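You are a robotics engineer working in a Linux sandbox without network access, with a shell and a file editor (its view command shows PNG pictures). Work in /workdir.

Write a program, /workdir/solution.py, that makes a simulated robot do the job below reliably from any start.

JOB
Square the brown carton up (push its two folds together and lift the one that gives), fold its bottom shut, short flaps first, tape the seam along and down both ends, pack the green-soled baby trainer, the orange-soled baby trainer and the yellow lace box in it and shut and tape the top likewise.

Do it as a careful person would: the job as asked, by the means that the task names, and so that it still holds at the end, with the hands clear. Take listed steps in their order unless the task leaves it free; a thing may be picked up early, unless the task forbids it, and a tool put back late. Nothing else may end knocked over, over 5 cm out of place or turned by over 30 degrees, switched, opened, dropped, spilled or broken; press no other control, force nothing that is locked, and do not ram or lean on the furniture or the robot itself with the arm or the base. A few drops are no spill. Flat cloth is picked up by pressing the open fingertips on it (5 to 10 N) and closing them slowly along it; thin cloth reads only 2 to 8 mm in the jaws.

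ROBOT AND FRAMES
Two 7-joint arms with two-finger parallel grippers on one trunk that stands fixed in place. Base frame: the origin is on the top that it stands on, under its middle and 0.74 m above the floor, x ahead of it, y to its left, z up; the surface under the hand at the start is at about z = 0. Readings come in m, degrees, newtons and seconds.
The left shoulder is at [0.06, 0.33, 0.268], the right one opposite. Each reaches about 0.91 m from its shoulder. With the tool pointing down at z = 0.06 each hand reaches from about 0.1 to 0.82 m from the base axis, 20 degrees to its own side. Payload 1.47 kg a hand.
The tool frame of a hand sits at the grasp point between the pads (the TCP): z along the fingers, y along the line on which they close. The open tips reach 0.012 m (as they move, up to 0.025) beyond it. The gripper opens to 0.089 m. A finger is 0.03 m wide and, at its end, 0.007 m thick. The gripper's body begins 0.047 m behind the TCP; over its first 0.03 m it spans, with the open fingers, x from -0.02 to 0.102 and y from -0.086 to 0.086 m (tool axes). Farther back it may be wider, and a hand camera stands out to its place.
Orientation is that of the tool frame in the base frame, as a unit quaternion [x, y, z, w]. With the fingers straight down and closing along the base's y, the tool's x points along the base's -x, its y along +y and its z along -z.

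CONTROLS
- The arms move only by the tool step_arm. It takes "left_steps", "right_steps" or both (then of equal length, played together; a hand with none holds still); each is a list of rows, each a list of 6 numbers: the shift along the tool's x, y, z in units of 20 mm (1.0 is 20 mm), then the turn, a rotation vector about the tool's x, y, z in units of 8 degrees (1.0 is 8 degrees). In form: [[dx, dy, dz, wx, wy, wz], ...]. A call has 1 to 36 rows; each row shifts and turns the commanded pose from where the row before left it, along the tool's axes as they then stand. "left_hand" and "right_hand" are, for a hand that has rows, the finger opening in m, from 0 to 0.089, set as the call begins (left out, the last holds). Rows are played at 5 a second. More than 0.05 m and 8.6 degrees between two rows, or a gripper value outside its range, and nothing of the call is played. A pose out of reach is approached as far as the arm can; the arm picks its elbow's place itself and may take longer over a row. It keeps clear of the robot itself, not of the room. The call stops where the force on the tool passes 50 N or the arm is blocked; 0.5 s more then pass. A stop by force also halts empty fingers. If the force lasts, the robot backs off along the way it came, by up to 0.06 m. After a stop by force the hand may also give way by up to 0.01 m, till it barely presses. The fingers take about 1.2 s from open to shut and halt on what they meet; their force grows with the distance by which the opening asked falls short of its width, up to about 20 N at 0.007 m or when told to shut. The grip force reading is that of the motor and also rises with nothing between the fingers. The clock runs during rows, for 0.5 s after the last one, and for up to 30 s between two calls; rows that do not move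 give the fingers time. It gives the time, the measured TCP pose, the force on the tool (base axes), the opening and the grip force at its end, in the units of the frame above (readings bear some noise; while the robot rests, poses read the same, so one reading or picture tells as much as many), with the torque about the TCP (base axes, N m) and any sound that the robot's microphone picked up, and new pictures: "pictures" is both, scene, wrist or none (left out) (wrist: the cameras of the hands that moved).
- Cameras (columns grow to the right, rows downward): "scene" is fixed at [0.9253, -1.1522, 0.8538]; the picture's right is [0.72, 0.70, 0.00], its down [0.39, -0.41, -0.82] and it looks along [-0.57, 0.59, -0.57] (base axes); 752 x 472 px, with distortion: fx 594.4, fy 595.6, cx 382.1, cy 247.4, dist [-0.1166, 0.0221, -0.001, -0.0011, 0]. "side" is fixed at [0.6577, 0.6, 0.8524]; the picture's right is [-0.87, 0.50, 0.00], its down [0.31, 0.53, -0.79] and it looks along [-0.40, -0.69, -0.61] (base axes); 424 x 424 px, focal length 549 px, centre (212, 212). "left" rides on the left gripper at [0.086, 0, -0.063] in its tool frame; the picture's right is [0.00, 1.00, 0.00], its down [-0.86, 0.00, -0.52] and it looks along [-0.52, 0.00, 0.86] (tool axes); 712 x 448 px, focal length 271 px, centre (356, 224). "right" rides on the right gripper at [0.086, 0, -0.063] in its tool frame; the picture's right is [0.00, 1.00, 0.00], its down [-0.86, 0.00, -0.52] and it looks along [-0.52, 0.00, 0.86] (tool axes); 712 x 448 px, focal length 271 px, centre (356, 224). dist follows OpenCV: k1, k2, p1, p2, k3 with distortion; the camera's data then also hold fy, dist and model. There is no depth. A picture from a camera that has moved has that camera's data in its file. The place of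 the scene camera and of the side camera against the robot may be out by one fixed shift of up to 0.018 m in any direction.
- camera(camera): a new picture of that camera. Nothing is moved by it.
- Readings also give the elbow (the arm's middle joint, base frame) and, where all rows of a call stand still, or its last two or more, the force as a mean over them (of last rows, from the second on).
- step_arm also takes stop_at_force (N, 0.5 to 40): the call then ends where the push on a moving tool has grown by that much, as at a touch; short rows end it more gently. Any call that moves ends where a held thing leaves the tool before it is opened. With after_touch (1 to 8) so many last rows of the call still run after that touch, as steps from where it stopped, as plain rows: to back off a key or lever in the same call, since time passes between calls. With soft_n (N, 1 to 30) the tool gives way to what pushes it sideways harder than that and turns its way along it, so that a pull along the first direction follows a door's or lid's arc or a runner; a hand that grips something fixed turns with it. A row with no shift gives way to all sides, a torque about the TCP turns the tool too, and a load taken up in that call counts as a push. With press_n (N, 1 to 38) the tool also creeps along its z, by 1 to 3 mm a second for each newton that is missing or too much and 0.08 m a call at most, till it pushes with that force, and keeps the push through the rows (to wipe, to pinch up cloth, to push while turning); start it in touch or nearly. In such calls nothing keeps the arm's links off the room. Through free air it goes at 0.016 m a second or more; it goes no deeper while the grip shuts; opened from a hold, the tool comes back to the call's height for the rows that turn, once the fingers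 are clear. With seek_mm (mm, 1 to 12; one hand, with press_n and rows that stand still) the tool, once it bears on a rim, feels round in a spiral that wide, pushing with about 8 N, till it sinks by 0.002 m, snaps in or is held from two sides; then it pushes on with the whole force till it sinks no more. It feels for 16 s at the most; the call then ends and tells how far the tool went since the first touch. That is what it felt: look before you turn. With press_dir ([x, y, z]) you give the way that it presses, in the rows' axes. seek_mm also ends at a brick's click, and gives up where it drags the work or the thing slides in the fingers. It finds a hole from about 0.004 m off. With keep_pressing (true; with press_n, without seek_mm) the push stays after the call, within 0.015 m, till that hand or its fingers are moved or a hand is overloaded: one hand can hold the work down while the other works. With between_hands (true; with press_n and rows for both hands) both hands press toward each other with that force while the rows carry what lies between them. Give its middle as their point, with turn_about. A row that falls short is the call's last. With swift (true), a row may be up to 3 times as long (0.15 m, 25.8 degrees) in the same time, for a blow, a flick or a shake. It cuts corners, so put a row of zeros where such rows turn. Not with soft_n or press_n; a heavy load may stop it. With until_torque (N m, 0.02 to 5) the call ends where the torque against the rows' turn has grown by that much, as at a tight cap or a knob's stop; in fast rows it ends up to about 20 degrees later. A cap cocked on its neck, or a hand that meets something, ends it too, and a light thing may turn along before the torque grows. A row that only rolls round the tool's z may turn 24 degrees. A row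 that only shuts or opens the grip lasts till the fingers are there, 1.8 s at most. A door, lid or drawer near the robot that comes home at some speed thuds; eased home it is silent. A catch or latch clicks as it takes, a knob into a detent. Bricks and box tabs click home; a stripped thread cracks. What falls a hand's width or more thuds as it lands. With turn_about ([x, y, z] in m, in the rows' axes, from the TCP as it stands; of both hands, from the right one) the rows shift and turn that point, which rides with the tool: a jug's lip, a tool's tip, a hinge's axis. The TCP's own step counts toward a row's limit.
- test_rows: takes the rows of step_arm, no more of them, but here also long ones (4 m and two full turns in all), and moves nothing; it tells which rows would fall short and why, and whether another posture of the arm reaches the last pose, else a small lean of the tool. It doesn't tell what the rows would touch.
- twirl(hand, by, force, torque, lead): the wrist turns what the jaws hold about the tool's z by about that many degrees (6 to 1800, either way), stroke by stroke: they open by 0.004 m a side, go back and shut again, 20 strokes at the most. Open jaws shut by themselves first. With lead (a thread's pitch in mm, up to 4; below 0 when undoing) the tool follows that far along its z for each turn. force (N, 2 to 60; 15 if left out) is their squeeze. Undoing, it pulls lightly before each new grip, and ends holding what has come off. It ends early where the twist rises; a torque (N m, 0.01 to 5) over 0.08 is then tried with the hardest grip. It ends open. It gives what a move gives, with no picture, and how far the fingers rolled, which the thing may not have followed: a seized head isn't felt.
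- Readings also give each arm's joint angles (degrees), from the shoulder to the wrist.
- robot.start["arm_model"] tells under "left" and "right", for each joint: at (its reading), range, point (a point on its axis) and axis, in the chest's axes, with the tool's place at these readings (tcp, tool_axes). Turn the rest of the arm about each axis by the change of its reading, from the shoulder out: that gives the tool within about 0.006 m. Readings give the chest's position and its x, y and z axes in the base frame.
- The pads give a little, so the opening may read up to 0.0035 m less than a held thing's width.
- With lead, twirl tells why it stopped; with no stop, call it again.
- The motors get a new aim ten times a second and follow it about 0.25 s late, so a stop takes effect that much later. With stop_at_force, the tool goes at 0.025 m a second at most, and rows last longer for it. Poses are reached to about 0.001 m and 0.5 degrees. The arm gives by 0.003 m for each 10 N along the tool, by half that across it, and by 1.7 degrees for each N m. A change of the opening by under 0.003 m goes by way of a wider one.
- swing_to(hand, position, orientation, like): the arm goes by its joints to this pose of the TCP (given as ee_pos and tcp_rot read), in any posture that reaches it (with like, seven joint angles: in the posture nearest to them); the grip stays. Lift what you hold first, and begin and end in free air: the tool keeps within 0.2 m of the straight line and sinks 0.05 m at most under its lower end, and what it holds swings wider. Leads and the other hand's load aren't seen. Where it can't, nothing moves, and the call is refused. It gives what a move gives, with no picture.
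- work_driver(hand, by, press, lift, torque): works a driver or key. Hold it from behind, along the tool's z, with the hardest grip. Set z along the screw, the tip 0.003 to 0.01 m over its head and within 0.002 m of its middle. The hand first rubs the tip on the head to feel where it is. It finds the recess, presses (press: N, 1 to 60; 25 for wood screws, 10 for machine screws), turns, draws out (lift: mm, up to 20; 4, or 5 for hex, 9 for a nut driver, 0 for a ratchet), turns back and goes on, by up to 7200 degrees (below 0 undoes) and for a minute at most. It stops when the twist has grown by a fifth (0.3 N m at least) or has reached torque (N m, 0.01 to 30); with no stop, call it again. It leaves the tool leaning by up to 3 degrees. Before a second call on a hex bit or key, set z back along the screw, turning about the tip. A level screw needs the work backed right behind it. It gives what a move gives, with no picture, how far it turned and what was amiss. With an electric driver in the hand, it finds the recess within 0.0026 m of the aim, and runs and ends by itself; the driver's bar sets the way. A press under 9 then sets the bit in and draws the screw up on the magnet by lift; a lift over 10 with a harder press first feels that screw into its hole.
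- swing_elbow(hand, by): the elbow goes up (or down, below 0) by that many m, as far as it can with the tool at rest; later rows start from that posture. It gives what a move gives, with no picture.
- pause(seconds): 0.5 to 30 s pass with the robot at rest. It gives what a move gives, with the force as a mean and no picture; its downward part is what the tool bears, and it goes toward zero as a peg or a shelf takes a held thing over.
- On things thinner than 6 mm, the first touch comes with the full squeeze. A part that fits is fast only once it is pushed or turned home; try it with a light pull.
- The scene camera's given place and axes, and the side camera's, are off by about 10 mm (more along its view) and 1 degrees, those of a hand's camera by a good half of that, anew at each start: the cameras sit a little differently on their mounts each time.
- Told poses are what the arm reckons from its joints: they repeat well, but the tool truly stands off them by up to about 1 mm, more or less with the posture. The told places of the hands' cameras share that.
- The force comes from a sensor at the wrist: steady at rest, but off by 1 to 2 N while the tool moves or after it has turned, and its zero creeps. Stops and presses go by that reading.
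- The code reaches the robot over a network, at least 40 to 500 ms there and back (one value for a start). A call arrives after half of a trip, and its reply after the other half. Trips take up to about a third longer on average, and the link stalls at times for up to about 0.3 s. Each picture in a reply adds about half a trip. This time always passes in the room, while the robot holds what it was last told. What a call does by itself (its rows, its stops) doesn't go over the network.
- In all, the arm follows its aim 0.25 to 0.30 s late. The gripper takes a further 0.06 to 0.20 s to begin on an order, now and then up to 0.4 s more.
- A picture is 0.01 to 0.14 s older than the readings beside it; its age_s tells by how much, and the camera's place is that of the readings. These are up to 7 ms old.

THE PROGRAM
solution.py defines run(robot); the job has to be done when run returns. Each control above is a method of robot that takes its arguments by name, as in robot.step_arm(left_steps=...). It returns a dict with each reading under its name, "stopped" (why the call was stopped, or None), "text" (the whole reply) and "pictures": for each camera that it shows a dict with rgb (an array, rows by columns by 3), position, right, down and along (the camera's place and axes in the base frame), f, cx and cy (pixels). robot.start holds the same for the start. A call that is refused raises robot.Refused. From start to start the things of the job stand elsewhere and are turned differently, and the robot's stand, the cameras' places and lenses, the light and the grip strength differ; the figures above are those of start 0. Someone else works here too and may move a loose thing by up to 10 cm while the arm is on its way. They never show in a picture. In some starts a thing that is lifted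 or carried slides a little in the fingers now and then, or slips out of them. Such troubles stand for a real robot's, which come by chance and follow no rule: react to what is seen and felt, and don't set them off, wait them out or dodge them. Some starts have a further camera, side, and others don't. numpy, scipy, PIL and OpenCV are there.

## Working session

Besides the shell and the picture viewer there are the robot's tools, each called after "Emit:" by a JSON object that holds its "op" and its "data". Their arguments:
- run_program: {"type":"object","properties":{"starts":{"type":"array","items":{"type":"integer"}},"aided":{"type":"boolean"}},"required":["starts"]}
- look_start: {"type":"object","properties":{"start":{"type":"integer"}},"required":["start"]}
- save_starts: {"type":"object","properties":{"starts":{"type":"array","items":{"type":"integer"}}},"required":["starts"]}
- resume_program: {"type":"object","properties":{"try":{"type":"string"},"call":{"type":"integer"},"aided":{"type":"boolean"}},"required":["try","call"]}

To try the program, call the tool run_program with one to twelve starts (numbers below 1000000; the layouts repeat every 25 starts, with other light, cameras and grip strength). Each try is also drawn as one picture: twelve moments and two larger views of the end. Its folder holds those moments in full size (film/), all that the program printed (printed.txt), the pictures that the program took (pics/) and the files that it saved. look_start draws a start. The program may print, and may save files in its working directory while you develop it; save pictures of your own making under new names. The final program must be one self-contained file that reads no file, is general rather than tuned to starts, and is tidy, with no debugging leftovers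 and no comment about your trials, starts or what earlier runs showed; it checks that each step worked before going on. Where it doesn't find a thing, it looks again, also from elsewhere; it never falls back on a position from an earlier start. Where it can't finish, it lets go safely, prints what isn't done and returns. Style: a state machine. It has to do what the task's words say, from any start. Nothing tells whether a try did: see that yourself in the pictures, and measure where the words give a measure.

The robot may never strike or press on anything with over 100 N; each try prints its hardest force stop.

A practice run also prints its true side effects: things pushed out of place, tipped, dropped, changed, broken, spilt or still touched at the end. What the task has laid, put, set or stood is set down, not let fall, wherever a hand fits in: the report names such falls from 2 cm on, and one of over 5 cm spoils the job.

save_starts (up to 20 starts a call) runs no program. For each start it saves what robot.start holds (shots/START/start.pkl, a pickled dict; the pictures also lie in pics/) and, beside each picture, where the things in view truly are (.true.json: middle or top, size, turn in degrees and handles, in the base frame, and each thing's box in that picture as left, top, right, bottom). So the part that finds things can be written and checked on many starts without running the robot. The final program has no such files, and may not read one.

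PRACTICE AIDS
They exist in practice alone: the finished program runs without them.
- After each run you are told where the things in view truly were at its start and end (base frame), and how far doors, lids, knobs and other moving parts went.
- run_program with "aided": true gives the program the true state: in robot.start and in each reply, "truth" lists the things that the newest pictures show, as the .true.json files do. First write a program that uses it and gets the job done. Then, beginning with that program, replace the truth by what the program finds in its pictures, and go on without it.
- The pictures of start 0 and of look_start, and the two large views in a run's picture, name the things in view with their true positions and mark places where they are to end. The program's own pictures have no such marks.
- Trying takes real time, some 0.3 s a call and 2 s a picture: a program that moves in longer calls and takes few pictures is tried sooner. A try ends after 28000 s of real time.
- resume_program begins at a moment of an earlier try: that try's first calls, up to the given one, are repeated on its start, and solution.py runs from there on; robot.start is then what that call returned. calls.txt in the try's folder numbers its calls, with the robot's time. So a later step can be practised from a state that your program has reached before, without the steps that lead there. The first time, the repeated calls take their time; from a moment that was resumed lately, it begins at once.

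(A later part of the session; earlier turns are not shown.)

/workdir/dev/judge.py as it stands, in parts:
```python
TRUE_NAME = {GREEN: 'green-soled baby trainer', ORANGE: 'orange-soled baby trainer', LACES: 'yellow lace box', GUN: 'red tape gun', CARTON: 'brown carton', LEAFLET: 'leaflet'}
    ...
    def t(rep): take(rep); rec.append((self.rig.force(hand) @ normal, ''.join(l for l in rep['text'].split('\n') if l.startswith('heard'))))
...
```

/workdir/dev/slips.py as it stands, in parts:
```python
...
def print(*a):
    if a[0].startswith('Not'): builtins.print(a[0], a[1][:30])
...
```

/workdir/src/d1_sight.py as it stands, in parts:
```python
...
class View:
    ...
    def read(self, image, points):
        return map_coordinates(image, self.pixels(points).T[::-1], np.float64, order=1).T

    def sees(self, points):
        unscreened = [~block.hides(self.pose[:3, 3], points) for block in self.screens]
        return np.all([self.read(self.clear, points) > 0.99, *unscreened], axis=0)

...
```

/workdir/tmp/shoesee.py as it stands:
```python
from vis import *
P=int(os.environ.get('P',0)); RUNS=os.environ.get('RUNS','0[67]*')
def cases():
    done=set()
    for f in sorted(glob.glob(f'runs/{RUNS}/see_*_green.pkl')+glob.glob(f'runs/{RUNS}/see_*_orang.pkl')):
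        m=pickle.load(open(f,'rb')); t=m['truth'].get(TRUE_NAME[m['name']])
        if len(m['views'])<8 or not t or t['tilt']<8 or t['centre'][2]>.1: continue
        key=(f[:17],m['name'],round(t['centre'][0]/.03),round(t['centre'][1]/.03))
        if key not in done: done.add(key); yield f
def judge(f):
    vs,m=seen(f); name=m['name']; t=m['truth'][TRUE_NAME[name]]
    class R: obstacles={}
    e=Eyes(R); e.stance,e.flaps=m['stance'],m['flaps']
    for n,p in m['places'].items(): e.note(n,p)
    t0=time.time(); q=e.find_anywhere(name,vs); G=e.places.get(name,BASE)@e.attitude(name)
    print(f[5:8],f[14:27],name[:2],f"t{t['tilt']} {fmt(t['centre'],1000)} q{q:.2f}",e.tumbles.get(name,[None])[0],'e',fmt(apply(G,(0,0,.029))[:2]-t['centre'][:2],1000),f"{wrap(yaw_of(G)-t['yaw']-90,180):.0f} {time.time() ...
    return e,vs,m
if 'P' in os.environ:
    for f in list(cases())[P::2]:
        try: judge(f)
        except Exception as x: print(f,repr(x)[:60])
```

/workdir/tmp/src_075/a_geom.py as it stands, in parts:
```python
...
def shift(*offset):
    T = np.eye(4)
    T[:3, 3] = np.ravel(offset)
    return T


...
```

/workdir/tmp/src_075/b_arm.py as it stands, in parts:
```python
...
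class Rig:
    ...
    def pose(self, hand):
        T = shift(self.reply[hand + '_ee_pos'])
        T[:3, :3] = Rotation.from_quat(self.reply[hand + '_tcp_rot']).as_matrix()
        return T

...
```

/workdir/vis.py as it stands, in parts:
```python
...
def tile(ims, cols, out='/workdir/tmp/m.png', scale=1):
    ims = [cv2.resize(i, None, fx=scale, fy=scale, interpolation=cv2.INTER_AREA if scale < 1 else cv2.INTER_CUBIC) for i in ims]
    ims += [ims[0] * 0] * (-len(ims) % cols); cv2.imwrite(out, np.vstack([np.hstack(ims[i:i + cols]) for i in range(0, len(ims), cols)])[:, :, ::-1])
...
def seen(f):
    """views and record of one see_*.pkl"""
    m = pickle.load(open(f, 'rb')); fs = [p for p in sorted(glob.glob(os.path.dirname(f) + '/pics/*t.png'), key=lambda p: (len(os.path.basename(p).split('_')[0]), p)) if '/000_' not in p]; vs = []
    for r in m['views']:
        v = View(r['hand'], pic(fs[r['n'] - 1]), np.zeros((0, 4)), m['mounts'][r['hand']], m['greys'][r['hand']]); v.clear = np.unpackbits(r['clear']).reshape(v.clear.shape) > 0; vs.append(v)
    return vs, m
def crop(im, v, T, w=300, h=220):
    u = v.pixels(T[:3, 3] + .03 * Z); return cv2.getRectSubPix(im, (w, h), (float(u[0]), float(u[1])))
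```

```bash
cd /workdir && sed -n 480,980p src/e_job.py
```

```text
            return self.shove_clear(name)
        hand, hold, spot = best
        self.grasp(name, hand, hold, approach(spot @ hold)[::-1])
        rig.follow({hand: [spot @ hold]}, step=0.005, stop_at_force=15)
        self.leave_at(spot)

    def lay_down(self, spot):
        rig, (_, hand, hold) = self.rig, self.held
        way = approach(spot @ hold)
        rig.ready_alone(hand, way)
        rig.follow({hand: way[:-1]})
        self.lower(way[-1], 0.05)
        self.leave_at(spot)

    def lower(self, T, leeway):
        """Lowers the held thing till it stands, which it has to with the hand at most the leeway above T."""
        rig, (name, hand, _) = self.rig, self.held
        self.check_hold()
        if rig.move({hand: [raised(T, 0.012)]}, step=0.0055, stop_at_force=10):
            rig.touch(hand, raised(T, -0.006), 2.5)
        if rig.pose(hand)[2, 3] > T[2, 3] + leeway:
            raise Trouble(f'the {name} does not go all the way down')

    def leave_at(self, spot):
        rig, (name, hand, hold) = self.rig, self.held
        way = approach(spot @ hold)
        self.let_go(self.opening(name))
        self.eyes.note(name, spot)
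        rig.follow({hand: way[-2:-1]})
        self.eyes.spot(name, hand)
        rig.follow({hand: way[:1]})

    def slide(self, name, target, holds, opening):
        """Slides a thing to the target under the fingertips, set on it as one of the holds says."""
        rig, place = self.rig, self.eyes.places[name]
        rig.grip(both(lambda hand: opening))
        ways = [[raised(place @ hold, 0.07), *(T @ hold for T in shuffle(place, target))] for hold in holds]
        _, hand, index = rig.choose(ways, [name])
        if not hand:
            raise Trouble(f'no hand gets at the {name}')
        rig.ready_alone(hand, ways[index], [name])
        way = ways[index][1:]
        rig.follow({hand: [raised(way[0], 0.012)]}, step=0.01)
        if not rig.touch(hand, raised(way[0], -0.012), 5):
            raise Trouble(f'the fingers do not meet the {name}')
        way = [raised(T, rig.aim[hand][2, 3] - T[2, 3] - 0.002) for T in way]
        rig.follow({hand: way[:1]}, settle=1)
        rig.follow({hand: way[1:]}, step=0.008, angle=3, settle=1)
        rig.follow({hand: [raised(way[-1], 0.09)]})
        self.eyes.note(name, target)

    def ease_leaflet_back(self):
        """Pushes each end of the leaflet's foot back a little if it reaches onto the bench."""
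        rig, leaflet = self.rig, self.eyes.places.get(LEAFLET)
        foot = np.outer(np.linspace(-0.5, 0.5, 15), Y) * LEAFLET_WIDTH + 0.01 * Z
        if leaflet is None or nearest([BENCH], apply(leaflet, foot)) > 0:
            return 'place_sheet'
        line = min(BENCH_DEPTH, self.home.setdefault(LEAFLET, leaflet)[0, 3] + 0.03)
        rig.grip(both(lambda hand: 0))
        for x, y, _ in sorted(apply(leaflet, foot[[2, -3]]), key=lambda end: end[0]):
            ways = [[shift(along, y, z) @ turn(Y, -10) @ turn(X, lean) @ down(heading) @ shift(0, 0, -tip_length(0))
                     for along, z in ((x - 0.03, 0.1), (x - 0.03, 0.024), (line + 0.004, 0.024), (line - 0.02, 0.1))]
                    for lean in (0, 30, -30) for heading in (90, -90)]
            _, hand, index = rig.choose(ways, [LEAFLET, CARTON])
            if hand and x < line + 0.01:
                rig.ready_alone(hand, ways[index], [LEAFLET, CARTON])
                rig.follow({hand: ways[index]}, step=0.005, stop_at_force=15)
        self.eyes.note(LEAFLET, on_table(line + 0.001, leaflet[1, 3]))
        return 'place_sheet'

    # squaring up

    def place_sheet(self):
        """Slides the flat carton to where both hands can reach its folds."""
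        sheet = self.eyes.carton()
        if near(sheet, SQUARING_SPOT, 0.008, 2.5):
            return 'square_up'
        holds = [shift(x, y - WIDTH / 2, HEIGHT[FLAT] + tip_length(OPEN)) @ down(heading)
                 for x, y in ((0, 0), (0, 0.04), (0.02, 0.08), (0.02, 0.12)) for heading in (90, -90)]
        self.slide(CARTON, sheet_way(sheet)[1], holds, OPEN)
        return 'place_sheet'

    def square_up(self):
        """Pushes the folds together, lifts the one that gives, and bends it past square so that it stays."""
        rig = self.rig
        sheet = self.eyes.places[CARTON]

        def frame(angle):
            return sheet @ shift(0, np.interp(angle, [30, 75], [0, -0.085]), 0)

        def stop(angle, away=0.0):
            return frame(angle) @ edge_on(LEFT, (0, LENGTH / 2 + away, np.interp(angle, [35, 88], [0.002, 0.016])),
                                          np.interp(angle, [35, 88], [0, 27]))

        def lifter(angle, away=0.0, press=0.0):
            fold = (0, -LENGTH / 2 - WIDTH * cos(angle) - away, CARD + WIDTH * sin(angle) - press)
            tilt, overlap = np.interp(angle, [10, 60], [10, 20]), np.interp(angle, [10, 60, 80], [0.005, 0.02, 0.026])
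            return (frame(angle) @ shift(fold) @ turn(Y, np.interp(angle, [30, 80], [12, 0])) @ turn(X, tilt) @ down(0)
                    @ shift(0, -OPEN / 2, overlap - tip_length(OPEN)))

        rising = np.arange(10, 89, 6)
        rig.grip({LEFT: 0.03, RIGHT: OPEN})
        rig.ready({LEFT: [raised(stop(2, 0.012), 0.08), stop(2, 0.012)] + [stop(a) for a in rising],
                   RIGHT: [raised(lifter(2, 0.015), 0.08), lifter(2, 0.015)] + [lifter(a) for a in rising]}, [CARTON])
        rig.follow({LEFT: [stop(2, 0.012)], RIGHT: [lifter(2, 0.015)]}, step=0.012, settle=1)
        squeeze = 0.006
        for angle in (2, 2, 2, 2.5, 3, 4, 6, 10):
            rig.follow({LEFT: [stop(angle, -squeeze)], RIGHT: [lifter(angle, -squeeze)]}, step=0.003, settle=3)
            squeeze += np.clip((35 + rig.force(RIGHT)[1]) / 2500, -0.002, 0.005)
        easing = [(angle, -squeeze * max(0, 1 - (angle - 10) / 25)) for angle in rising]
        rig.follow({LEFT: [stop(*k) for k in easing], RIGHT: [lifter(*k) for k in easing]}, step=0.005, settle=1)
        for press in np.arange(0.006, 0.016, 0.0015):
            rig.follow({RIGHT: [lifter(88, 0, press)]}, settle=2)
            if rig.force(RIGHT)[2] > 9:
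                break
        else:
            raise Trouble('the carton did not open')
        rig.follow({LEFT: [raised(stop(88, 0.02), 0.05), raised(stop(88, 0.06), 0.2)]})
        rig.follow({RIGHT: [lifter(angle, 0, press) for angle in range(93, 134, 5)]}, step=0.007, settle=12)
        returning = [lifter(angle, 0, press / 2) for angle in range(128, 87, -5)]
        rig.follow({RIGHT: returning + [raised(lifter(88, 0.02), 0.08)]}, step=0.015)
        self.eyes.confirm(LYING, place=frame(55))
        return 'stand_up'

    # turning the carton over

    def between_hands(self, way_of):
        """Carries the carton by its ends. way_of tells each hand's way at a distance from the carton's middle."""
        rig = self.rig
        wide, tight = END + 0.018, END - 0.0035
        coming = both(lambda hand: [raised(way_of(hand, wide)[0], 0.07), way_of(hand, wide)[0]])
        leaving = both(lambda hand: [way_of(hand, wide)[-1], raised(way_of(hand, wide + 0.015)[-1], 0.11)])
        rig.grip(both(lambda hand: 0.022))
        rig.ready(both(lambda hand: coming[hand] + way_of(hand, tight) + leaving[hand]), [CARTON])
        rig.follow(coming, settle=2)
        slack = rig.force(LEFT)[1] - rig.force(RIGHT)[1]
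        rig.follow(both(lambda hand: way_of(hand, tight)[:1]), step=0.003, settle=3)
        squeeze = (rig.force(LEFT)[1] - rig.force(RIGHT)[1] - slack) / 2
        if squeeze < 2:
            raise Trouble('the carton is not between the hands')
        tight -= (11 - squeeze) / 3000
        rig.follow(both(lambda hand: way_of(hand, tight)), step=0.01, angle=4, settle=1)
        rig.follow(leaving, step=0.008)

    def centred_carton(self):
        """Measures the standing carton, after sliding it back to its spot if it has strayed."""
        carton = self.eyes.carton()
        if near(carton, STANDING_SPOT, 0.011, 3.5):
            return carton
        height = HEIGHT[self.eyes.stance] - 0.03
        self.between_hands(lambda hand, reach: [T @ edge_on(hand, (0, SIDE[hand] * reach, height), 12, 15)
                                                for T in (carton, STANDING_SPOT)])
        self.eyes.note(CARTON, STANDING_SPOT)
        return self.eyes.carton()

    def tip_over(self, stance, next_stance, pin, drift=BASE):
        """Takes the carton between the hands by its ends and tips it a quarter turn away from the robot.

        pin is where the fingers hold it: how far behind the edge it tips over, and how high. The hands
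        turn it in the air till the pin is past that edge, then set the edge down and let it pivot.
        They allow for the drift that the carton has afterwards, as it settles and is worked on.
        """
        edge = self.eyes.places[CARTON] @ shift(REACH[stance], 0, 0)
        last_edge = STANDING_SPOT @ inv(drift) @ shift(-REACH[next_stance], 0, 0)
        carried = np.degrees(np.arctan2(*pin)) + 17
        first_roll = 46 - carried

        def hold(hand, edge, angle, reach):
            point = apply(turn(Y, angle), (-pin[0], SIDE[hand] * reach, pin[1]))
            return edge @ edge_on(hand, point, 12, np.interp(angle, [0, carried, 90], [first_roll, 46, 25]))

        def tipping(hand, reach):
            stages = np.r_[np.linspace(0, carried, 5), np.linspace(carried, 90, 7)]
            drawn_in = np.r_[0, 0.06, 0.26, 0.6, np.full(5, 0.9), 0.92, 0.96, 1]
            heights = np.r_[0.015, np.full(4, 0.022), np.linspace(-0.001, -0.002, 7)]
            return [hold(hand, raised(blend(edge, last_edge, share), z), angle, reach)
                    for angle, share, z in zip(stages, drawn_in, heights)]

        self.between_hands(tipping)
        self.eyes.confirm(next_stance, None if next_stance == ON_SIDE else (0, 0), STANDING_SPOT)

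    def stand_up(self):
        self.tip_over(LYING, INVERTED, (0.097, 0.135), on_table(0, 0, 4))
        return 'fold_short_flaps'

    def lay_on_side(self):
        self.tip_over(INVERTED, ON_SIDE, (0.075, 0.138))
        return 'set_upright'

    def set_upright(self):
        self.tip_over(ON_SIDE, UPRIGHT, (0.07, 0.13), on_table(0.008, 0, -3))
        return 'pack'

    # packing

    def unpacked(self):
        return [name for name in GOODS if name not in self.packed]

    def pack(self):
        rig, hand, name = self.rig, LEFT, self.unpacked()[0]
        berth, carton = BERTHS[name], self.centred_carton()
        cost, _, hold = self.easiest_hold(name, self.eyes.places[name], berth.holds, [hand])
        if cost > 2 * FAIR:
            self.set_aside(name)
            return 'pack'
        self.pick(name, hand, hold)
        T = berth.tool(carton, hold)
        rig.ready({hand: [raised(T, 0.19), T]}, [CARTON])
        self.lower(T, 0.013)
        self.let_go(rig.width(hand) + 0.014)
        rig.grip({hand: rig.width(hand) - 0.004})
        rig.follow({hand: [raised(T, 0.06)]}, step=0.008)
        rig.follow({hand: [raised(T, 0.19)]})
        if not self.eyes.in_carton(name):
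            raise Trouble(f'the {name} does not stand in the carton')
        return 'tuck_in'

    def tuck_in(self):
        """Shoves the thing just packed to the wall, to make room for the next."""
        rig, hand, name = self.rig, LEFT, self.unpacked()[0]
        berth = BERTHS[name]
        if berth.shove:
            way = berth.shoving(self.eyes.places[CARTON])
            rig.grip({hand: 0})
            rig.ready({hand: way}, [CARTON])
            entered = rig.move({hand: way[:2]}, step=0.015)
            if entered and rig.move({hand: way[2:-1]}, step=0.005, angle=3, stop_at_force=10):
                rig.grip({hand: berth.shove[-1]})
                rig.grip({hand: 0})
            rig.follow({hand: [raised(rig.aim[hand], 0.24 - rig.aim[hand][2, 3])]})
        self.packed.append(name)
        return 'pack' if self.unpacked() else 'fold_short_flaps'

    # folding the flaps

    def fold_short_flaps(self):
        rig, stance = self.rig, self.eyes.stance
        hinges = raised(self.centred_carton(), HEIGHT[stance] - 2 * CARD)
        tilt, deepest = 25, (155 if stance == INVERTED else 106)

        def pusher(hand, angle, radius=0.062, away=0.0):
            off = CARD + away + max(0, 0.03 * sin(angle - 90 + tilt))
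            y, z = LENGTH / 2 - radius * sin(angle) + off * cos(angle), radius * cos(angle) + off * sin(angle)
            return hinges @ edge_on(hand, (0, SIDE[hand] * y, z), tilt, 5)

        coming = both(lambda hand: [pusher(hand, 0, 0.11, 0.04), pusher(hand, 0, away=0.025)])
        folding = both(lambda hand: [pusher(hand, angle) for angle in np.linspace(0, deepest, 16)])
        leaving = both(lambda hand: [pusher(hand, 90), pusher(hand, 45, away=0.01), pusher(hand, 10, 0.13)])
        rig.grip(both(lambda hand: 0.02))
        rig.ready(both(lambda hand: coming[hand] + folding[hand] + leaving[hand]), [CARTON])
        rig.follow(coming)
        rig.follow(folding, step=0.007, settle=8)
        rig.follow(leaving, step=0.012)
        self.eyes.confirm(stance, (87 if stance == INVERTED else 54, 0))
        return 'fold_long_flaps' if stance == INVERTED else 'pin_short_flaps'

    def pin_short_flaps(self):
        """Over the goods the short flaps do not stay down, so one hand pins them till the far flap is over them."""
        rig = self.rig
        hinges = raised(self.centred_carton(), HEIGHT[UPRIGHT] - CARD)
        pin = hinges @ shift(-0.03, 0, tip_length(OPEN) - 0.028) @ down(180)

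        def pusher(angle, radius=0.05, away=0.0):
            return on_long_flap(LEFT, hinges, angle, radius, away, y=0.05)

        coming = [pusher(0, 0.12, 0.02), pusher(0, away=0.02)]
        folding = [pusher(angle) for angle in range(0, 91, 6)]
        rig.grip({LEFT: 0, RIGHT: OPEN})
        rig.ready({LEFT: coming + folding, RIGHT: [raised(pin, 0.12), pin]}, [CARTON])
        rig.follow({LEFT: coming[1:], RIGHT: [pin]}, step=0.005, stop_at_force=20)
        self.bear_down(RIGHT, pin, 12)
        rig.follow({LEFT: folding}, step=0.007)
        self.bear_down(LEFT, raised(folding[-1], 0.002), 22)
        rig.follow({RIGHT: [raised(pin, 0.13)]}, step=0.012)
        return 'fold_last_flap'

    def fold_last_flap(self):
        """Folds the near flap while the other hand's push on the far one keeps the carton in place."""
        rig = self.rig
        hinges = raised(self.eyes.places[CARTON], HEIGHT[UPRIGHT] - CARD)

        def pusher(angle, radius=0.055, away=0.0):
            return on_long_flap(RIGHT, hinges, angle, radius, away, y=-0.02)

        coming = [pusher(0, 0.12, 0.02), pusher(0, away=0.02)]
        folding = [pusher(angle) for angle in range(0, 91, 6)]
        leaving = {hand: [shift(SIDE[hand] * 0.02, 0, 0.04) @ T, shift(SIDE[hand] * 0.03, SIDE[hand] * 0.06, 0.13) @ T]
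                   for hand, T in ((LEFT, rig.aim[LEFT]), (RIGHT, folding[-1]))}
        rig.grip({RIGHT: 0})
        rig.ready({RIGHT: coming + folding + leaving[RIGHT]}, [CARTON])
        rig.follow({RIGHT: coming})
        rig.follow({RIGHT: folding}, step=0.007, settle=8)
        rig.follow(leaving, step=0.012)
        self.eyes.confirm(UPRIGHT, (87, 47))
        return 'take_gun'

    def fold_long_flaps(self):
        rig = self.rig
        hinges = raised(self.centred_carton(), HEIGHT[INVERTED] - CARD)
        coming = both(lambda hand: [shift(0, SIDE[hand] * 0.05, 0) @ on_long_flap(hand, hinges, 0, 0.12, 0.02),
                                    on_long_flap(hand, hinges, 0, 0.1, 0.02), on_long_flap(hand, hinges, 0, away=0.02)])
        folding = both(lambda hand: [on_long_flap(hand, hinges, angle) for angle in range(0, 91, 6)])
        leaving = both(lambda hand: [on_long_flap(hand, hinges, 60), on_long_flap(hand, hinges, 30),
                                     shift(0, SIDE[hand] * 0.08, 0) @ on_long_flap(hand, hinges, 10, 0.13)])
        rig.grip(both(lambda hand: 0))
        rig.ready(both(lambda hand: coming[hand] + folding[hand] + leaving[hand]), [CARTON])
        rig.follow(coming)
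        rig.follow(folding, step=0.007, settle=8)
        rig.follow(leaving, step=0.012)
        self.eyes.confirm(INVERTED, (87, 47))
        return 'take_gun'

    # taping

    def easiest_lift(self, place, hold=GUN_HOLD):
        """The cost, and the way in the lying gun's frame, of raising it clear of everything with the right hand."""
        def room(T):
            return nearest(self.others(GUN), apply(place @ T, GUN_BALLS[:, :3]))

        needed = min(room(BASE) - 0.005, 0.04)
        lifts = np.array([gun_lift(back, aside) for back in (0, 0.1, 0.2) for aside in (0, -0.06, 0.06)])
        ways = [[raised(hold, 0.09), *(lift @ hold)] for lift in lifts if min(map(room, lift)) > needed]
        cost, hand, index = self.rig.choose([list(place @ way) for way in ways], [GUN], [RIGHT], FAIR)
        return cost, ways[index] if hand else None

    def carry_gun(self, spots):
        """Carries the gun level, by its handle, to one of the spots, or else to where the other hand can take over."""
        holds = grasps_at(GUN_NECK)
        move = self.easiest_carry(GUN, holds, spots) or self.easiest_carry(GUN, holds, self.spots_near(GUN, RELAY_SPOT))
        self.carry(GUN, move)

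    def make_gun_handy(self):
        """Moves the gun if it lies on the bench or is awkward to raise."""
        def handy(place, cost=FAIR):
            return nearest([BENCH, SQUARING_STRIP], footprint(GUN, place)) > 0.02 and self.easiest_lift(place)[0] < cost

        for _ in range(3):
            if handy(self.eyes.places[GUN], 3 * FAIR):
                return
            self.carry_gun(list(itertools.islice(filter(handy, self.spots_near(GUN, GUN_SPOT, (0, -30))), 4)))

    def lay_gun_ready(self):
        self.make_gun_handy()
        return 'ease_leaflet_back'

    def take_gun(self):
        rig, eyes, hand = self.rig, self.eyes, RIGHT
        self.make_gun_handy()
        self.centred_carton()
        rig.grip({hand: 0.055})
        lift = self.gun_way(GUN_HOLD)
        rig.ready_alone(hand, list(eyes.places[GUN] @ lift), [GUN])
        way = eyes.spot(GUN, hand) @ lift
        rig.follow({hand: way[:2]}, step=0.005, stop_at_force=10)
        self.take_hold(GUN, hand, GUN_HOLD)
        self.slip, self.aside = np.zeros(3), 0.0
        rig.follow({hand: way[2:]}, settle=2)
        self.check_gun()
        return 'hold_flaps'

    def gun_way(self, hold):
        way = self.easiest_lift(self.eyes.places[GUN], hold)[1]
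        if way is None:
            raise Trouble('the right hand does not get at the place of the tape gun')
        return way

    def roll_on(self, way, normal, push, give):
        """Rolls the gun along the way, pushing against the normal; give is the hand's yield in m/N.

        Returns how often tape was heard to come off the roll.
        """
        rig, ahead = self.rig, list(way)
        rig.follow({RIGHT: [shift(normal * 0.012) @ way[0]]}, step=0.012, settle=4)
        rig.sounds.clear()
        unloaded, depth, deepest = rig.force(RIGHT), -0.004, 0.012 + push * give
        while ahead:
            rig.follow({RIGHT: [shift(-normal * depth) @ ahead[0]]}, step=0.004, settle=3)
            lack = push - (rig.force(RIGHT) - unloaded) @ normal
            if len(ahead) < len(way) or lack < 0.1 * push or depth == deepest:
                ahead.pop(0)
            depth = min(depth + 0.7 * lack * give, deepest)
        rig.follow({RIGHT: [shift(normal * max(deepest - depth, 0.01)) @ way[-1]]}, step=0.006)
        return rig.sounds.count('rip')

    def tape(self, way, normal, push, give, rips):
        """Tape only takes with the roller on the seam, so a stroke with too few rips is made again to either side."""
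        for aside in self.aside + np.array([0, 0.011, -0.011]):
            if self.roll_on([shift(aside, 0, 0) @ T for T in way], normal, push, give) >= rips:
                self.aside = aside
                return
        raise Trouble('the tape does not take')

    def seam(self):
        return Seam(self.eyes.places[CARTON], HEIGHT[self.eyes.stance], self.slip)

    def check_gun(self):
        """Measures how far the roller is out of place because the gun has slid or turned in the fingers."""
        self.check_hold()
        hold = self.eyes.in_hand(*self.held)
        if hold is not None:
            self.slip = apply(GUN_HOLD @ inv(hold), GUN_ROLLER) - GUN_ROLLER
        if norm(self.slip) > 0.03:
            raise Trouble('the tape gun sits badly in the fingers')

    def bear_down(self, hand, T, force):
        """Lowers the fingers on what lies at T till they press on it with the force."""
        rig = self.rig
        for height in np.arange(-0.002, -0.024, -0.002):
            rig.follow({hand: [raised(T, height)]}, step=0.005, settle=2)
            if rig.force(hand)[2] > force:
                return
        raise Trouble('the fingers do not meet the carton')

    def hold_flaps(self):
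        """Brings the gun to the start of the seam, and holds the long flaps shut with the other hand."""
        rig, seam = self.rig, self.seam()
        rig.grip({LEFT: 0})
        rig.ready(seam.rehearsal(), [CARTON])
        rig.follow({LEFT: [seam.ASIDE]})
        rig.follow({RIGHT: seam.crossing}, step=0.015)
        rig.follow({LEFT: seam.over_flaps})
        rig.follow({RIGHT: seam.coming}, step=0.015, settle=1)
        rig.grip({LEFT: OPEN})
        self.bear_down(LEFT, seam.holding, 26)
        self.check_gun()
        return 'tape_first_end'

    def tape_first_end(self):
        seam = self.seam()
        self.tape(seam.first_end, seam.carton[:3, 1], push=4.7, give=0.0025, rips=2)
        self.rig.follow({RIGHT: [seam.first_edge]}, step=0.008)
        self.tape(seam.along[:2], Z, push=7, give=0.0005, rips=1)
        self.eyes.expect(self.eyes.stance, (90, 90))
        return 'tape_seam'

    def tape_seam(self):
        rig, seam = self.rig, self.seam()
        rig.follow({LEFT: [raised(seam.holding, 0.04)]})
        rig.grip({LEFT: 0})
        rig.follow({LEFT: [seam.ASIDE]})
        self.tape(seam.along[1:], Z, push=7, give=0.0005, rips=9)
        rig.follow({RIGHT: seam.last_edge})
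        self.check_hold()
        return 'tape_last_end'

    def tape_last_end(self):
        rig, seam = self.rig, self.seam()
        rig.follow({LEFT: [raised(seam.steadying, 0.03)]})
        rig.grip({LEFT: OPEN})
        self.bear_down(LEFT, seam.steadying, 15)
        self.tape(seam.last_end, -seam.carton[:3, 1], push=4.7, give=0.0012, rips=2)
        rig.follow({RIGHT: [seam.cut]}, step=0.012)
        rig.follow({LEFT: [raised(seam.steadying, 0.12)]})
        if 'snap' not in rig.sounds:
            raise Trouble('the tape is not cut')
        return 'put_gun_down'

    def lay_gun_down(self):
        rig, hand, place = self.rig, RIGHT, self.eyes.places[GUN]
        way = list(place @ self.gun_way(shift(-self.slip[0], 0, 0) @ GUN_HOLD))[::-1]
        rig.ready_alone(hand, way)
        self.check_hold()
        rig.follow({hand: way[:-1]}, step=0.015, settle=1)
        self.let_go(0.055)
        self.eyes.note(GUN, place)
        rig.follow({hand: way[-1:]})
        self.eyes.spot(GUN, hand)

    def put_gun_down(self):
        if self.held:
            self.lay_gun_down()
        elif self.eyes.stance == INVERTED:
            self.make_gun_handy()
        return 'check_seam'

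    def check_seam(self):
        if not self.eyes.seam_taped():
            raise Trouble('the tape does not run along the seam and down both ends')
        self.taped.append(self.eyes.stance)
        return 'lay_on_side' if self.eyes.stance == INVERTED else 'put_gun_back'

    # tidying up

    def put_gun_back(self):
        if near(self.eyes.places[GUN], self.home[GUN], 0.03, 15):
            return 'stand_clear'
        self.carry_gun([self.home[GUN]])
        return 'put_gun_back'

    def stand_clear(self):
        for hand in HANDS:
            if self.rig.aim[hand][2, 3] < 0.3:
                self.rig.rest(hand)
        return 'done'


def run(robot):
    Job(robot).run()
```

```bash
cd /workdir && cat vis.py | head -70; cat par; cat mk
```

```text
# offline vision helpers: from vis import *
import glob, json, pickle, sys, time, os, builtins
for f in sorted(glob.glob('/workdir/src/*.py')): exec(compile(open(f).read(), f, 'exec'))
np.set_printoptions(precision=3, suppress=True, linewidth=200)
TRUE_NAME = {GREEN: 'green-soled baby trainer', ORANGE: 'orange-soled baby trainer', LACES: 'yellow lace box', GUN: 'red tape gun', CARTON: 'brown carton', LEAFLET: 'leaflet'}
def pic(p):
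    c = {k: (np.array(v) if isinstance(v, list) else v) for k, v in json.load(open(p[:-4] + '.json')).items()}
    c['rgb'] = cv2.imread(p)[:, :, ::-1].copy(); return c
def truths(s):
    o = {}
    for f in glob.glob(f'/workdir/shots/{s % 25}/pics/*.true.json'):
        for t in json.load(open(f))['things']: o[t['name']] = t
    return o
def tplace(tr, name):
    t = tr[TRUE_NAME.get(name, name)]; T = on_table(*t['centre'][:2], t['yaw'])
    return T @ turn(Z, 90) if name in (GREEN, ORANGE, CARTON) else T @ turn(Z, 90) @ shift(-0.0965, 0, 0) if name == LEAFLET else T
def pproj(c, P):
    d = np.asarray(P) - c['position']; z = np.maximum(d @ c['along'], 1e-3); return np.stack([c['cx'] + c['f'] * (d @ c['right']) / z, c['cy'] + c['f'] * (d @ c['down']) / z], -1) - .5
def fmt(v, k=1, n=0): return ','.join(f'{x * k:.{n}f}' for x in v)
def tile(ims, cols, out='/workdir/tmp/m.png', scale=1):
    ims = [cv2.resize(i, None, fx=scale, fy=scale, interpolation=cv2.INTER_AREA if scale < 1 else cv2.INTER_CUBIC) for i in ims]
    ims += [ims[0] * 0] * (-len(ims) % cols); cv2.imwrite(out, np.vstack([np.hstack(ims[i:i + cols]) for i in range(0, len(ims), cols)])[:, :, ::-1])
def ortho(c, T, xr, yr, res):
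    x, y = np.meshgrid(np.arange(*xr, res), np.arange(yr[1], yr[0], -res)); uv = pproj(c, apply(T, np.stack([x, y, 0 * x], -1))).astype(np.float32)
    return cv2.remap(c['rgb'], uv[..., 0], uv[..., 1], cv2.INTER_CUBIC)
HC = shift(0.086, 0, -0.063) @ turn(Y, -31.16) @ turn(Z, 90)
def view(p, mounts=None, grey=None, width=OPEN):
    c = pic(p); h = LEFT if 'left' in p else RIGHT; T = shift(c['position']); T[:3, :3] = np.column_stack([c[a] for a in ('right', 'down', 'along')])
    fb = finger_balls(width); balls = np.vstack([np.c_[apply(T @ inv(HC), fb[:, :3]), fb[:, 3]]] + [np.array(chain(0, r, (x, y, .03), (x, y, z)))[:, 1:] for x, y, z, r in ((.06, .33, .3, .055), (.06, -.33, .3, .055), (0, 0, .7, .018))])
    return View(h, c, balls, mounts[h] if mounts else BASE, np.full(3, 160.) if grey is None else grey[h])
def grey_of(views):
    px = np.vstack([cv2.blur(v.rgb, (5, 5))[v.clear][::7] for v in views]).astype(float) + 1; g = np.full(3, 160.)
    for lim in (1.4, 1.12, 1.08): r = px / g; g = np.median(px[(r.max(1) < lim * r.min(1)) & (r.min(1) > 0.55)], 0)
    return g
def err(T, R): E = inv(R) @ T; return f'{fmt(E[:2, 3], 1000, 1)} {yaw_of(E):.1f}'
def draw(v, parts, colour):
    im = v.rgb.copy(); im[~v.clear] //= 2; e = v.edge_distance(colour); im[np.abs(e) < .5] = (0, 0, 255)
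    for u in v.pixels(v.outline(parts) @ np.vstack(parts)): cv2.circle(im, tuple(int(round(k)) for k in u), 1, (0, 255, 255), -1)
    return im
def survey_of(s):
    vs=[view(f) for f in sorted(glob.glob(f'/workdir/runs/034_start{s}/pics/*t.png'))]; pairs=match_features(vs); M=calibrate(pairs); G={h:grey_of([v for v in vs if v.hand==h]) for h in HANDS}
    for v in vs: v.adjust(M[v.hand],G[v.hand])
    return vs, json.load(open(f'/workdir/runs/034_start{s}/truth.json')), pairs, M, G
def calib(run):
    fs=[f for f in sorted(glob.glob(f'/workdir/runs/{run}/pics/*t.png'))][:10]; vs=[view(f) for f in fs]; pairs=match_features(vs); M=calibrate(pairs); G={h:table_grey([v for v in vs if v.hand==h]) for h in HANDS}
    for v in vs: v.adjust(M[v.hand],G[v.hand])
    return vs,pairs,M,G
def seen(f):
    """views and record of one see_*.pkl"""
    m = pickle.load(open(f, 'rb')); fs = [p for p in sorted(glob.glob(os.path.dirname(f) + '/pics/*t.png'), key=lambda p: (len(os.path.basename(p).split('_')[0]), p)) if '/000_' not in p]; vs = []
    for r in m['views']:
        v = View(r['hand'], pic(fs[r['n'] - 1]), np.zeros((0, 4)), m['mounts'][r['hand']], m['greys'][r['hand']]); v.clear = np.unpackbits(r['clear']).reshape(v.clear.shape) > 0; vs.append(v)
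    return vs, m
def crop(im, v, T, w=300, h=220):
    u = v.pixels(T[:3, 3] + .03 * Z); return cv2.getRectSubPix(im, (w, h), (float(u[0]), float(u[1])))
#!/bin/bash
cd /workdir; export OMP_NUM_THREADS=1 OPENBLAS_NUM_THREADS=1; for p in 0 1; do cat "$@" | P=$p timeout ${T:-550} python3 -u - > tmp/o$p 2>&1 & done; wait; cat tmp/o0 tmp/o1
#!/bin/bash
# ./mk            final program;  ./mk a b ..  program + dev/hook.py + dev/a.py + dev/b.py
cd /workdir; cat src/*.py $( [ $# -gt 0 ] && echo dev/hook.py; for a in "$@"; do echo dev/$a.py; done) > solution.py; python3 -m py_compile solution.py
```

```bash
cd /workdir && cp -r src tmp/src_077 && (T=560 ./par tmp/shoesee.py | sort) > tmp/shoe_base.txt; cat tmp/shoe_base.txt
```

```text
060 8/see_0117_or or t110 235,230,19 q0.87 -109 e 0,-0 -3 3s
065 21/see_0530_o or t110 325,218,19 q0.76 -109 e 0,-1 -3 5s
065 23/see_0455_o or t106 383,145,20 q0.68 109 e 1,-0 6 4s
065 8/see_0523_gr gr t110 345,224,19 q0.88 -109 e 2,-1 -2 6s
068 22/see_0250_o or t106 319,105,20 q0.73 109 e 1,-1 6 3s
068 3/see_0205_or or t106 567,131,20 q0.68 109 e -3,-1 6 3s
069 1/see_0201_or or t106 305,181,20 q0.68 109 e 0,-1 6 4s
069 10/see_0264_o or t110 324,46,19 q0.73 -109 e -0,3 -1 5s
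069 6/see_0297_or or t110 327,72,19 q0.63 -109 e -2,1 0 4s
071 22/see_0249_o or t106 259,124,20 q0.67 -109 e 7,9 20 3s
071 22/see_0287_o or t106 253,114,20 q0.64 -109 e 4,11 21 4s
071 22/see_0324_o or t106 251,104,20 q0.73 109 e 2,1 8 4s
071 3/see_0273_or or t106 325,83,20 q0.74 109 e 4,1 7 5s
071 6/see_0311_or or t110 306,425,-721 q0.00 None e -1001,1021 85 4s
071 6/see_0520_gr gr t112 304,59,20 q0.49 -109 e -311,-44 47 3s
071 9/see_0323_or or t10 313,69,34 q0.64 None e 0,-0 -7 5s
076 60/see_0286_g gr t110 190,311,19 q0.90 -109 e 3,-0 -2 6s
076 63/see_0105_o or t110 313,265,19 q0.85 -109 e 2,-1 -3 3s
077 68/see_0070_g gr t110 309,328,19 q0.60 -109 e -1,-4 -1 3s
077 68/see_0708_o or t110 306,306,19 q0.52 109 e 3,-21 -22 5s
077 68/see_0829_o or t97 306,318,23 q0.53 109 e -4,-17 -31 6s
077 69/see_0059_g gr t110 159,261,19 q0.80 -109 e 1,1 -0 4s
077 69/see_0154_g gr t110 321,282,19 q0.00 None e -8,54 -37 3s
077 71/see_0132_o or t110 320,209,19 q0.77 -109 e 3,-0 -3 3s
077 73/see_0580_o or t114 450,175,27 q0.58 None e 5,-7 -12 6s
077 76/see_0086_o or t106 351,111,20 q0.90 109 e 0,-1 6 3s
077 76/see_0161_o or t110 283,279,19 q0.71 -109 e -1,-1 -2 3s
077 77/see_0538_o or t106 333,272,20 q0.76 -109 e -7,2 19 6s
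077 77/see_0581_o or t110 136,181,19 q0.88 -109 e 2,2 -3 5s
077 77/see_0678_o or t110 326,309,19 q0.00 None e -221,-158 -89 5s
077 77/see_0938_o or t110 310,285,19 q0.85 -109 e 2,-1 -3 5s
077 77/see_0973_o or t110 310,283,19 q0.88 -109 e 3,-2 -3 4s
077 78/see_0093_o or t77 313,294,29 q0.60 -109 e 1,1 12 4s
```

```bash
cd /workdir && diff -rq src tmp/src_077; cat ed.py; python3 - <<'EOF'
exec(open('tmp/shoesee.py').read())
ims=[]
for f in ['runs/077_start69/see_0154_green.pkl','runs/077_start77/see_0678_orang.pkl','runs/077_start77/see_0538_orang.pkl','runs/077_start68/see_0708_orang.pkl']:
    vs,m=seen(f); t=m['truth'][TRUE_NAME[m['name']]]; T=shift(t['centre'])@shift(0,0,-.03)
    good=[v for v in vs if v.sees(np.array([t['centre']]))[0]]
    good=sorted(good,key=lambda v: norm(v.pose[:3,3]-t['centre']))[:5]
    print(f,len(vs),len(good))
    row=[cv2.resize(crop(v.rgb,v,T,140,110),None,fx=2,fy=2,interpolation=cv2.INTER_CUBIC) for v in good]
    ims+=row+[row[0]*0]*(5-len(row))
tile(ims,5)
EOF
```

```text
def sub(path, old, new, count=1):
    s = open('/workdir/' + path).read()
    assert s.count(old) >= 1, ('missing', path, old[:70])
    assert count != 1 or s.count(old) == 1, ('ambiguous', path, old[:70])
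    open('/workdir/' + path, 'w').write(s.replace(old, new))
def method(path, text, after=None):
    """replace (or insert after a named def) the defs in text, by name and indentation"""
    import re
    s = open('/workdir/' + path).read(); text = text.strip('\n'); ind = len(text) - len(text.lstrip(' '))
    def span(name):
        m = list(re.finditer(r'^%sdef %s\(' % (' ' * ind, name), s, re.M))
        if not m: return None
        assert len(m) == 1, name
        e = re.search(r'\n+(?= {0,%d}\S)|\n*\Z' % ind, s[m[0].end():]); return m[0].start(), m[0].end() + e.start()
    for part in re.split(r'\n+(?=%sdef )' % (' ' * ind), text):
        name = re.match(r' *def (\w+)', part)[1]; sp = span(name)
        if sp: s = s[:sp[0]] + part + s[sp[1]:]
        else: e = span(after)[1]; s = s[:e] + ('\n\n' if ind else '\n\n\n') + part + s[e:]
        after = name
    open('/workdir/' + path, 'w').write(s)
def drop(path, name, ind=4):
    import re
    s = open('/workdir/' + path).read(); m = re.search(r'^%sdef %s\(' % (' ' * ind, name), s, re.M)
    e = re.search(r'\n+(?= {0,%d}\S)|\n*\Z' % ind, s[m.end():]); open('/workdir/' + path, 'w').write(s[:m.start()].rstrip('\n') + s[m.end() + e.start():])
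ARM, THINGS, EYES, JOB = 'src/b_arm.py', 'src/c_things.py', 'src/d_eyes.py', 'src/e_job.py'
SIGHT='src/d1_sight.py'; EYES='src/d2_eyes.py'
runs/077_start69/see_0154_green.pkl 10 5
runs/077_start77/see_0678_orang.pkl 10 5
runs/077_start77/see_0538_orang.pkl 10 5
runs/077_start68/see_0708_orang.pkl 10 5
```

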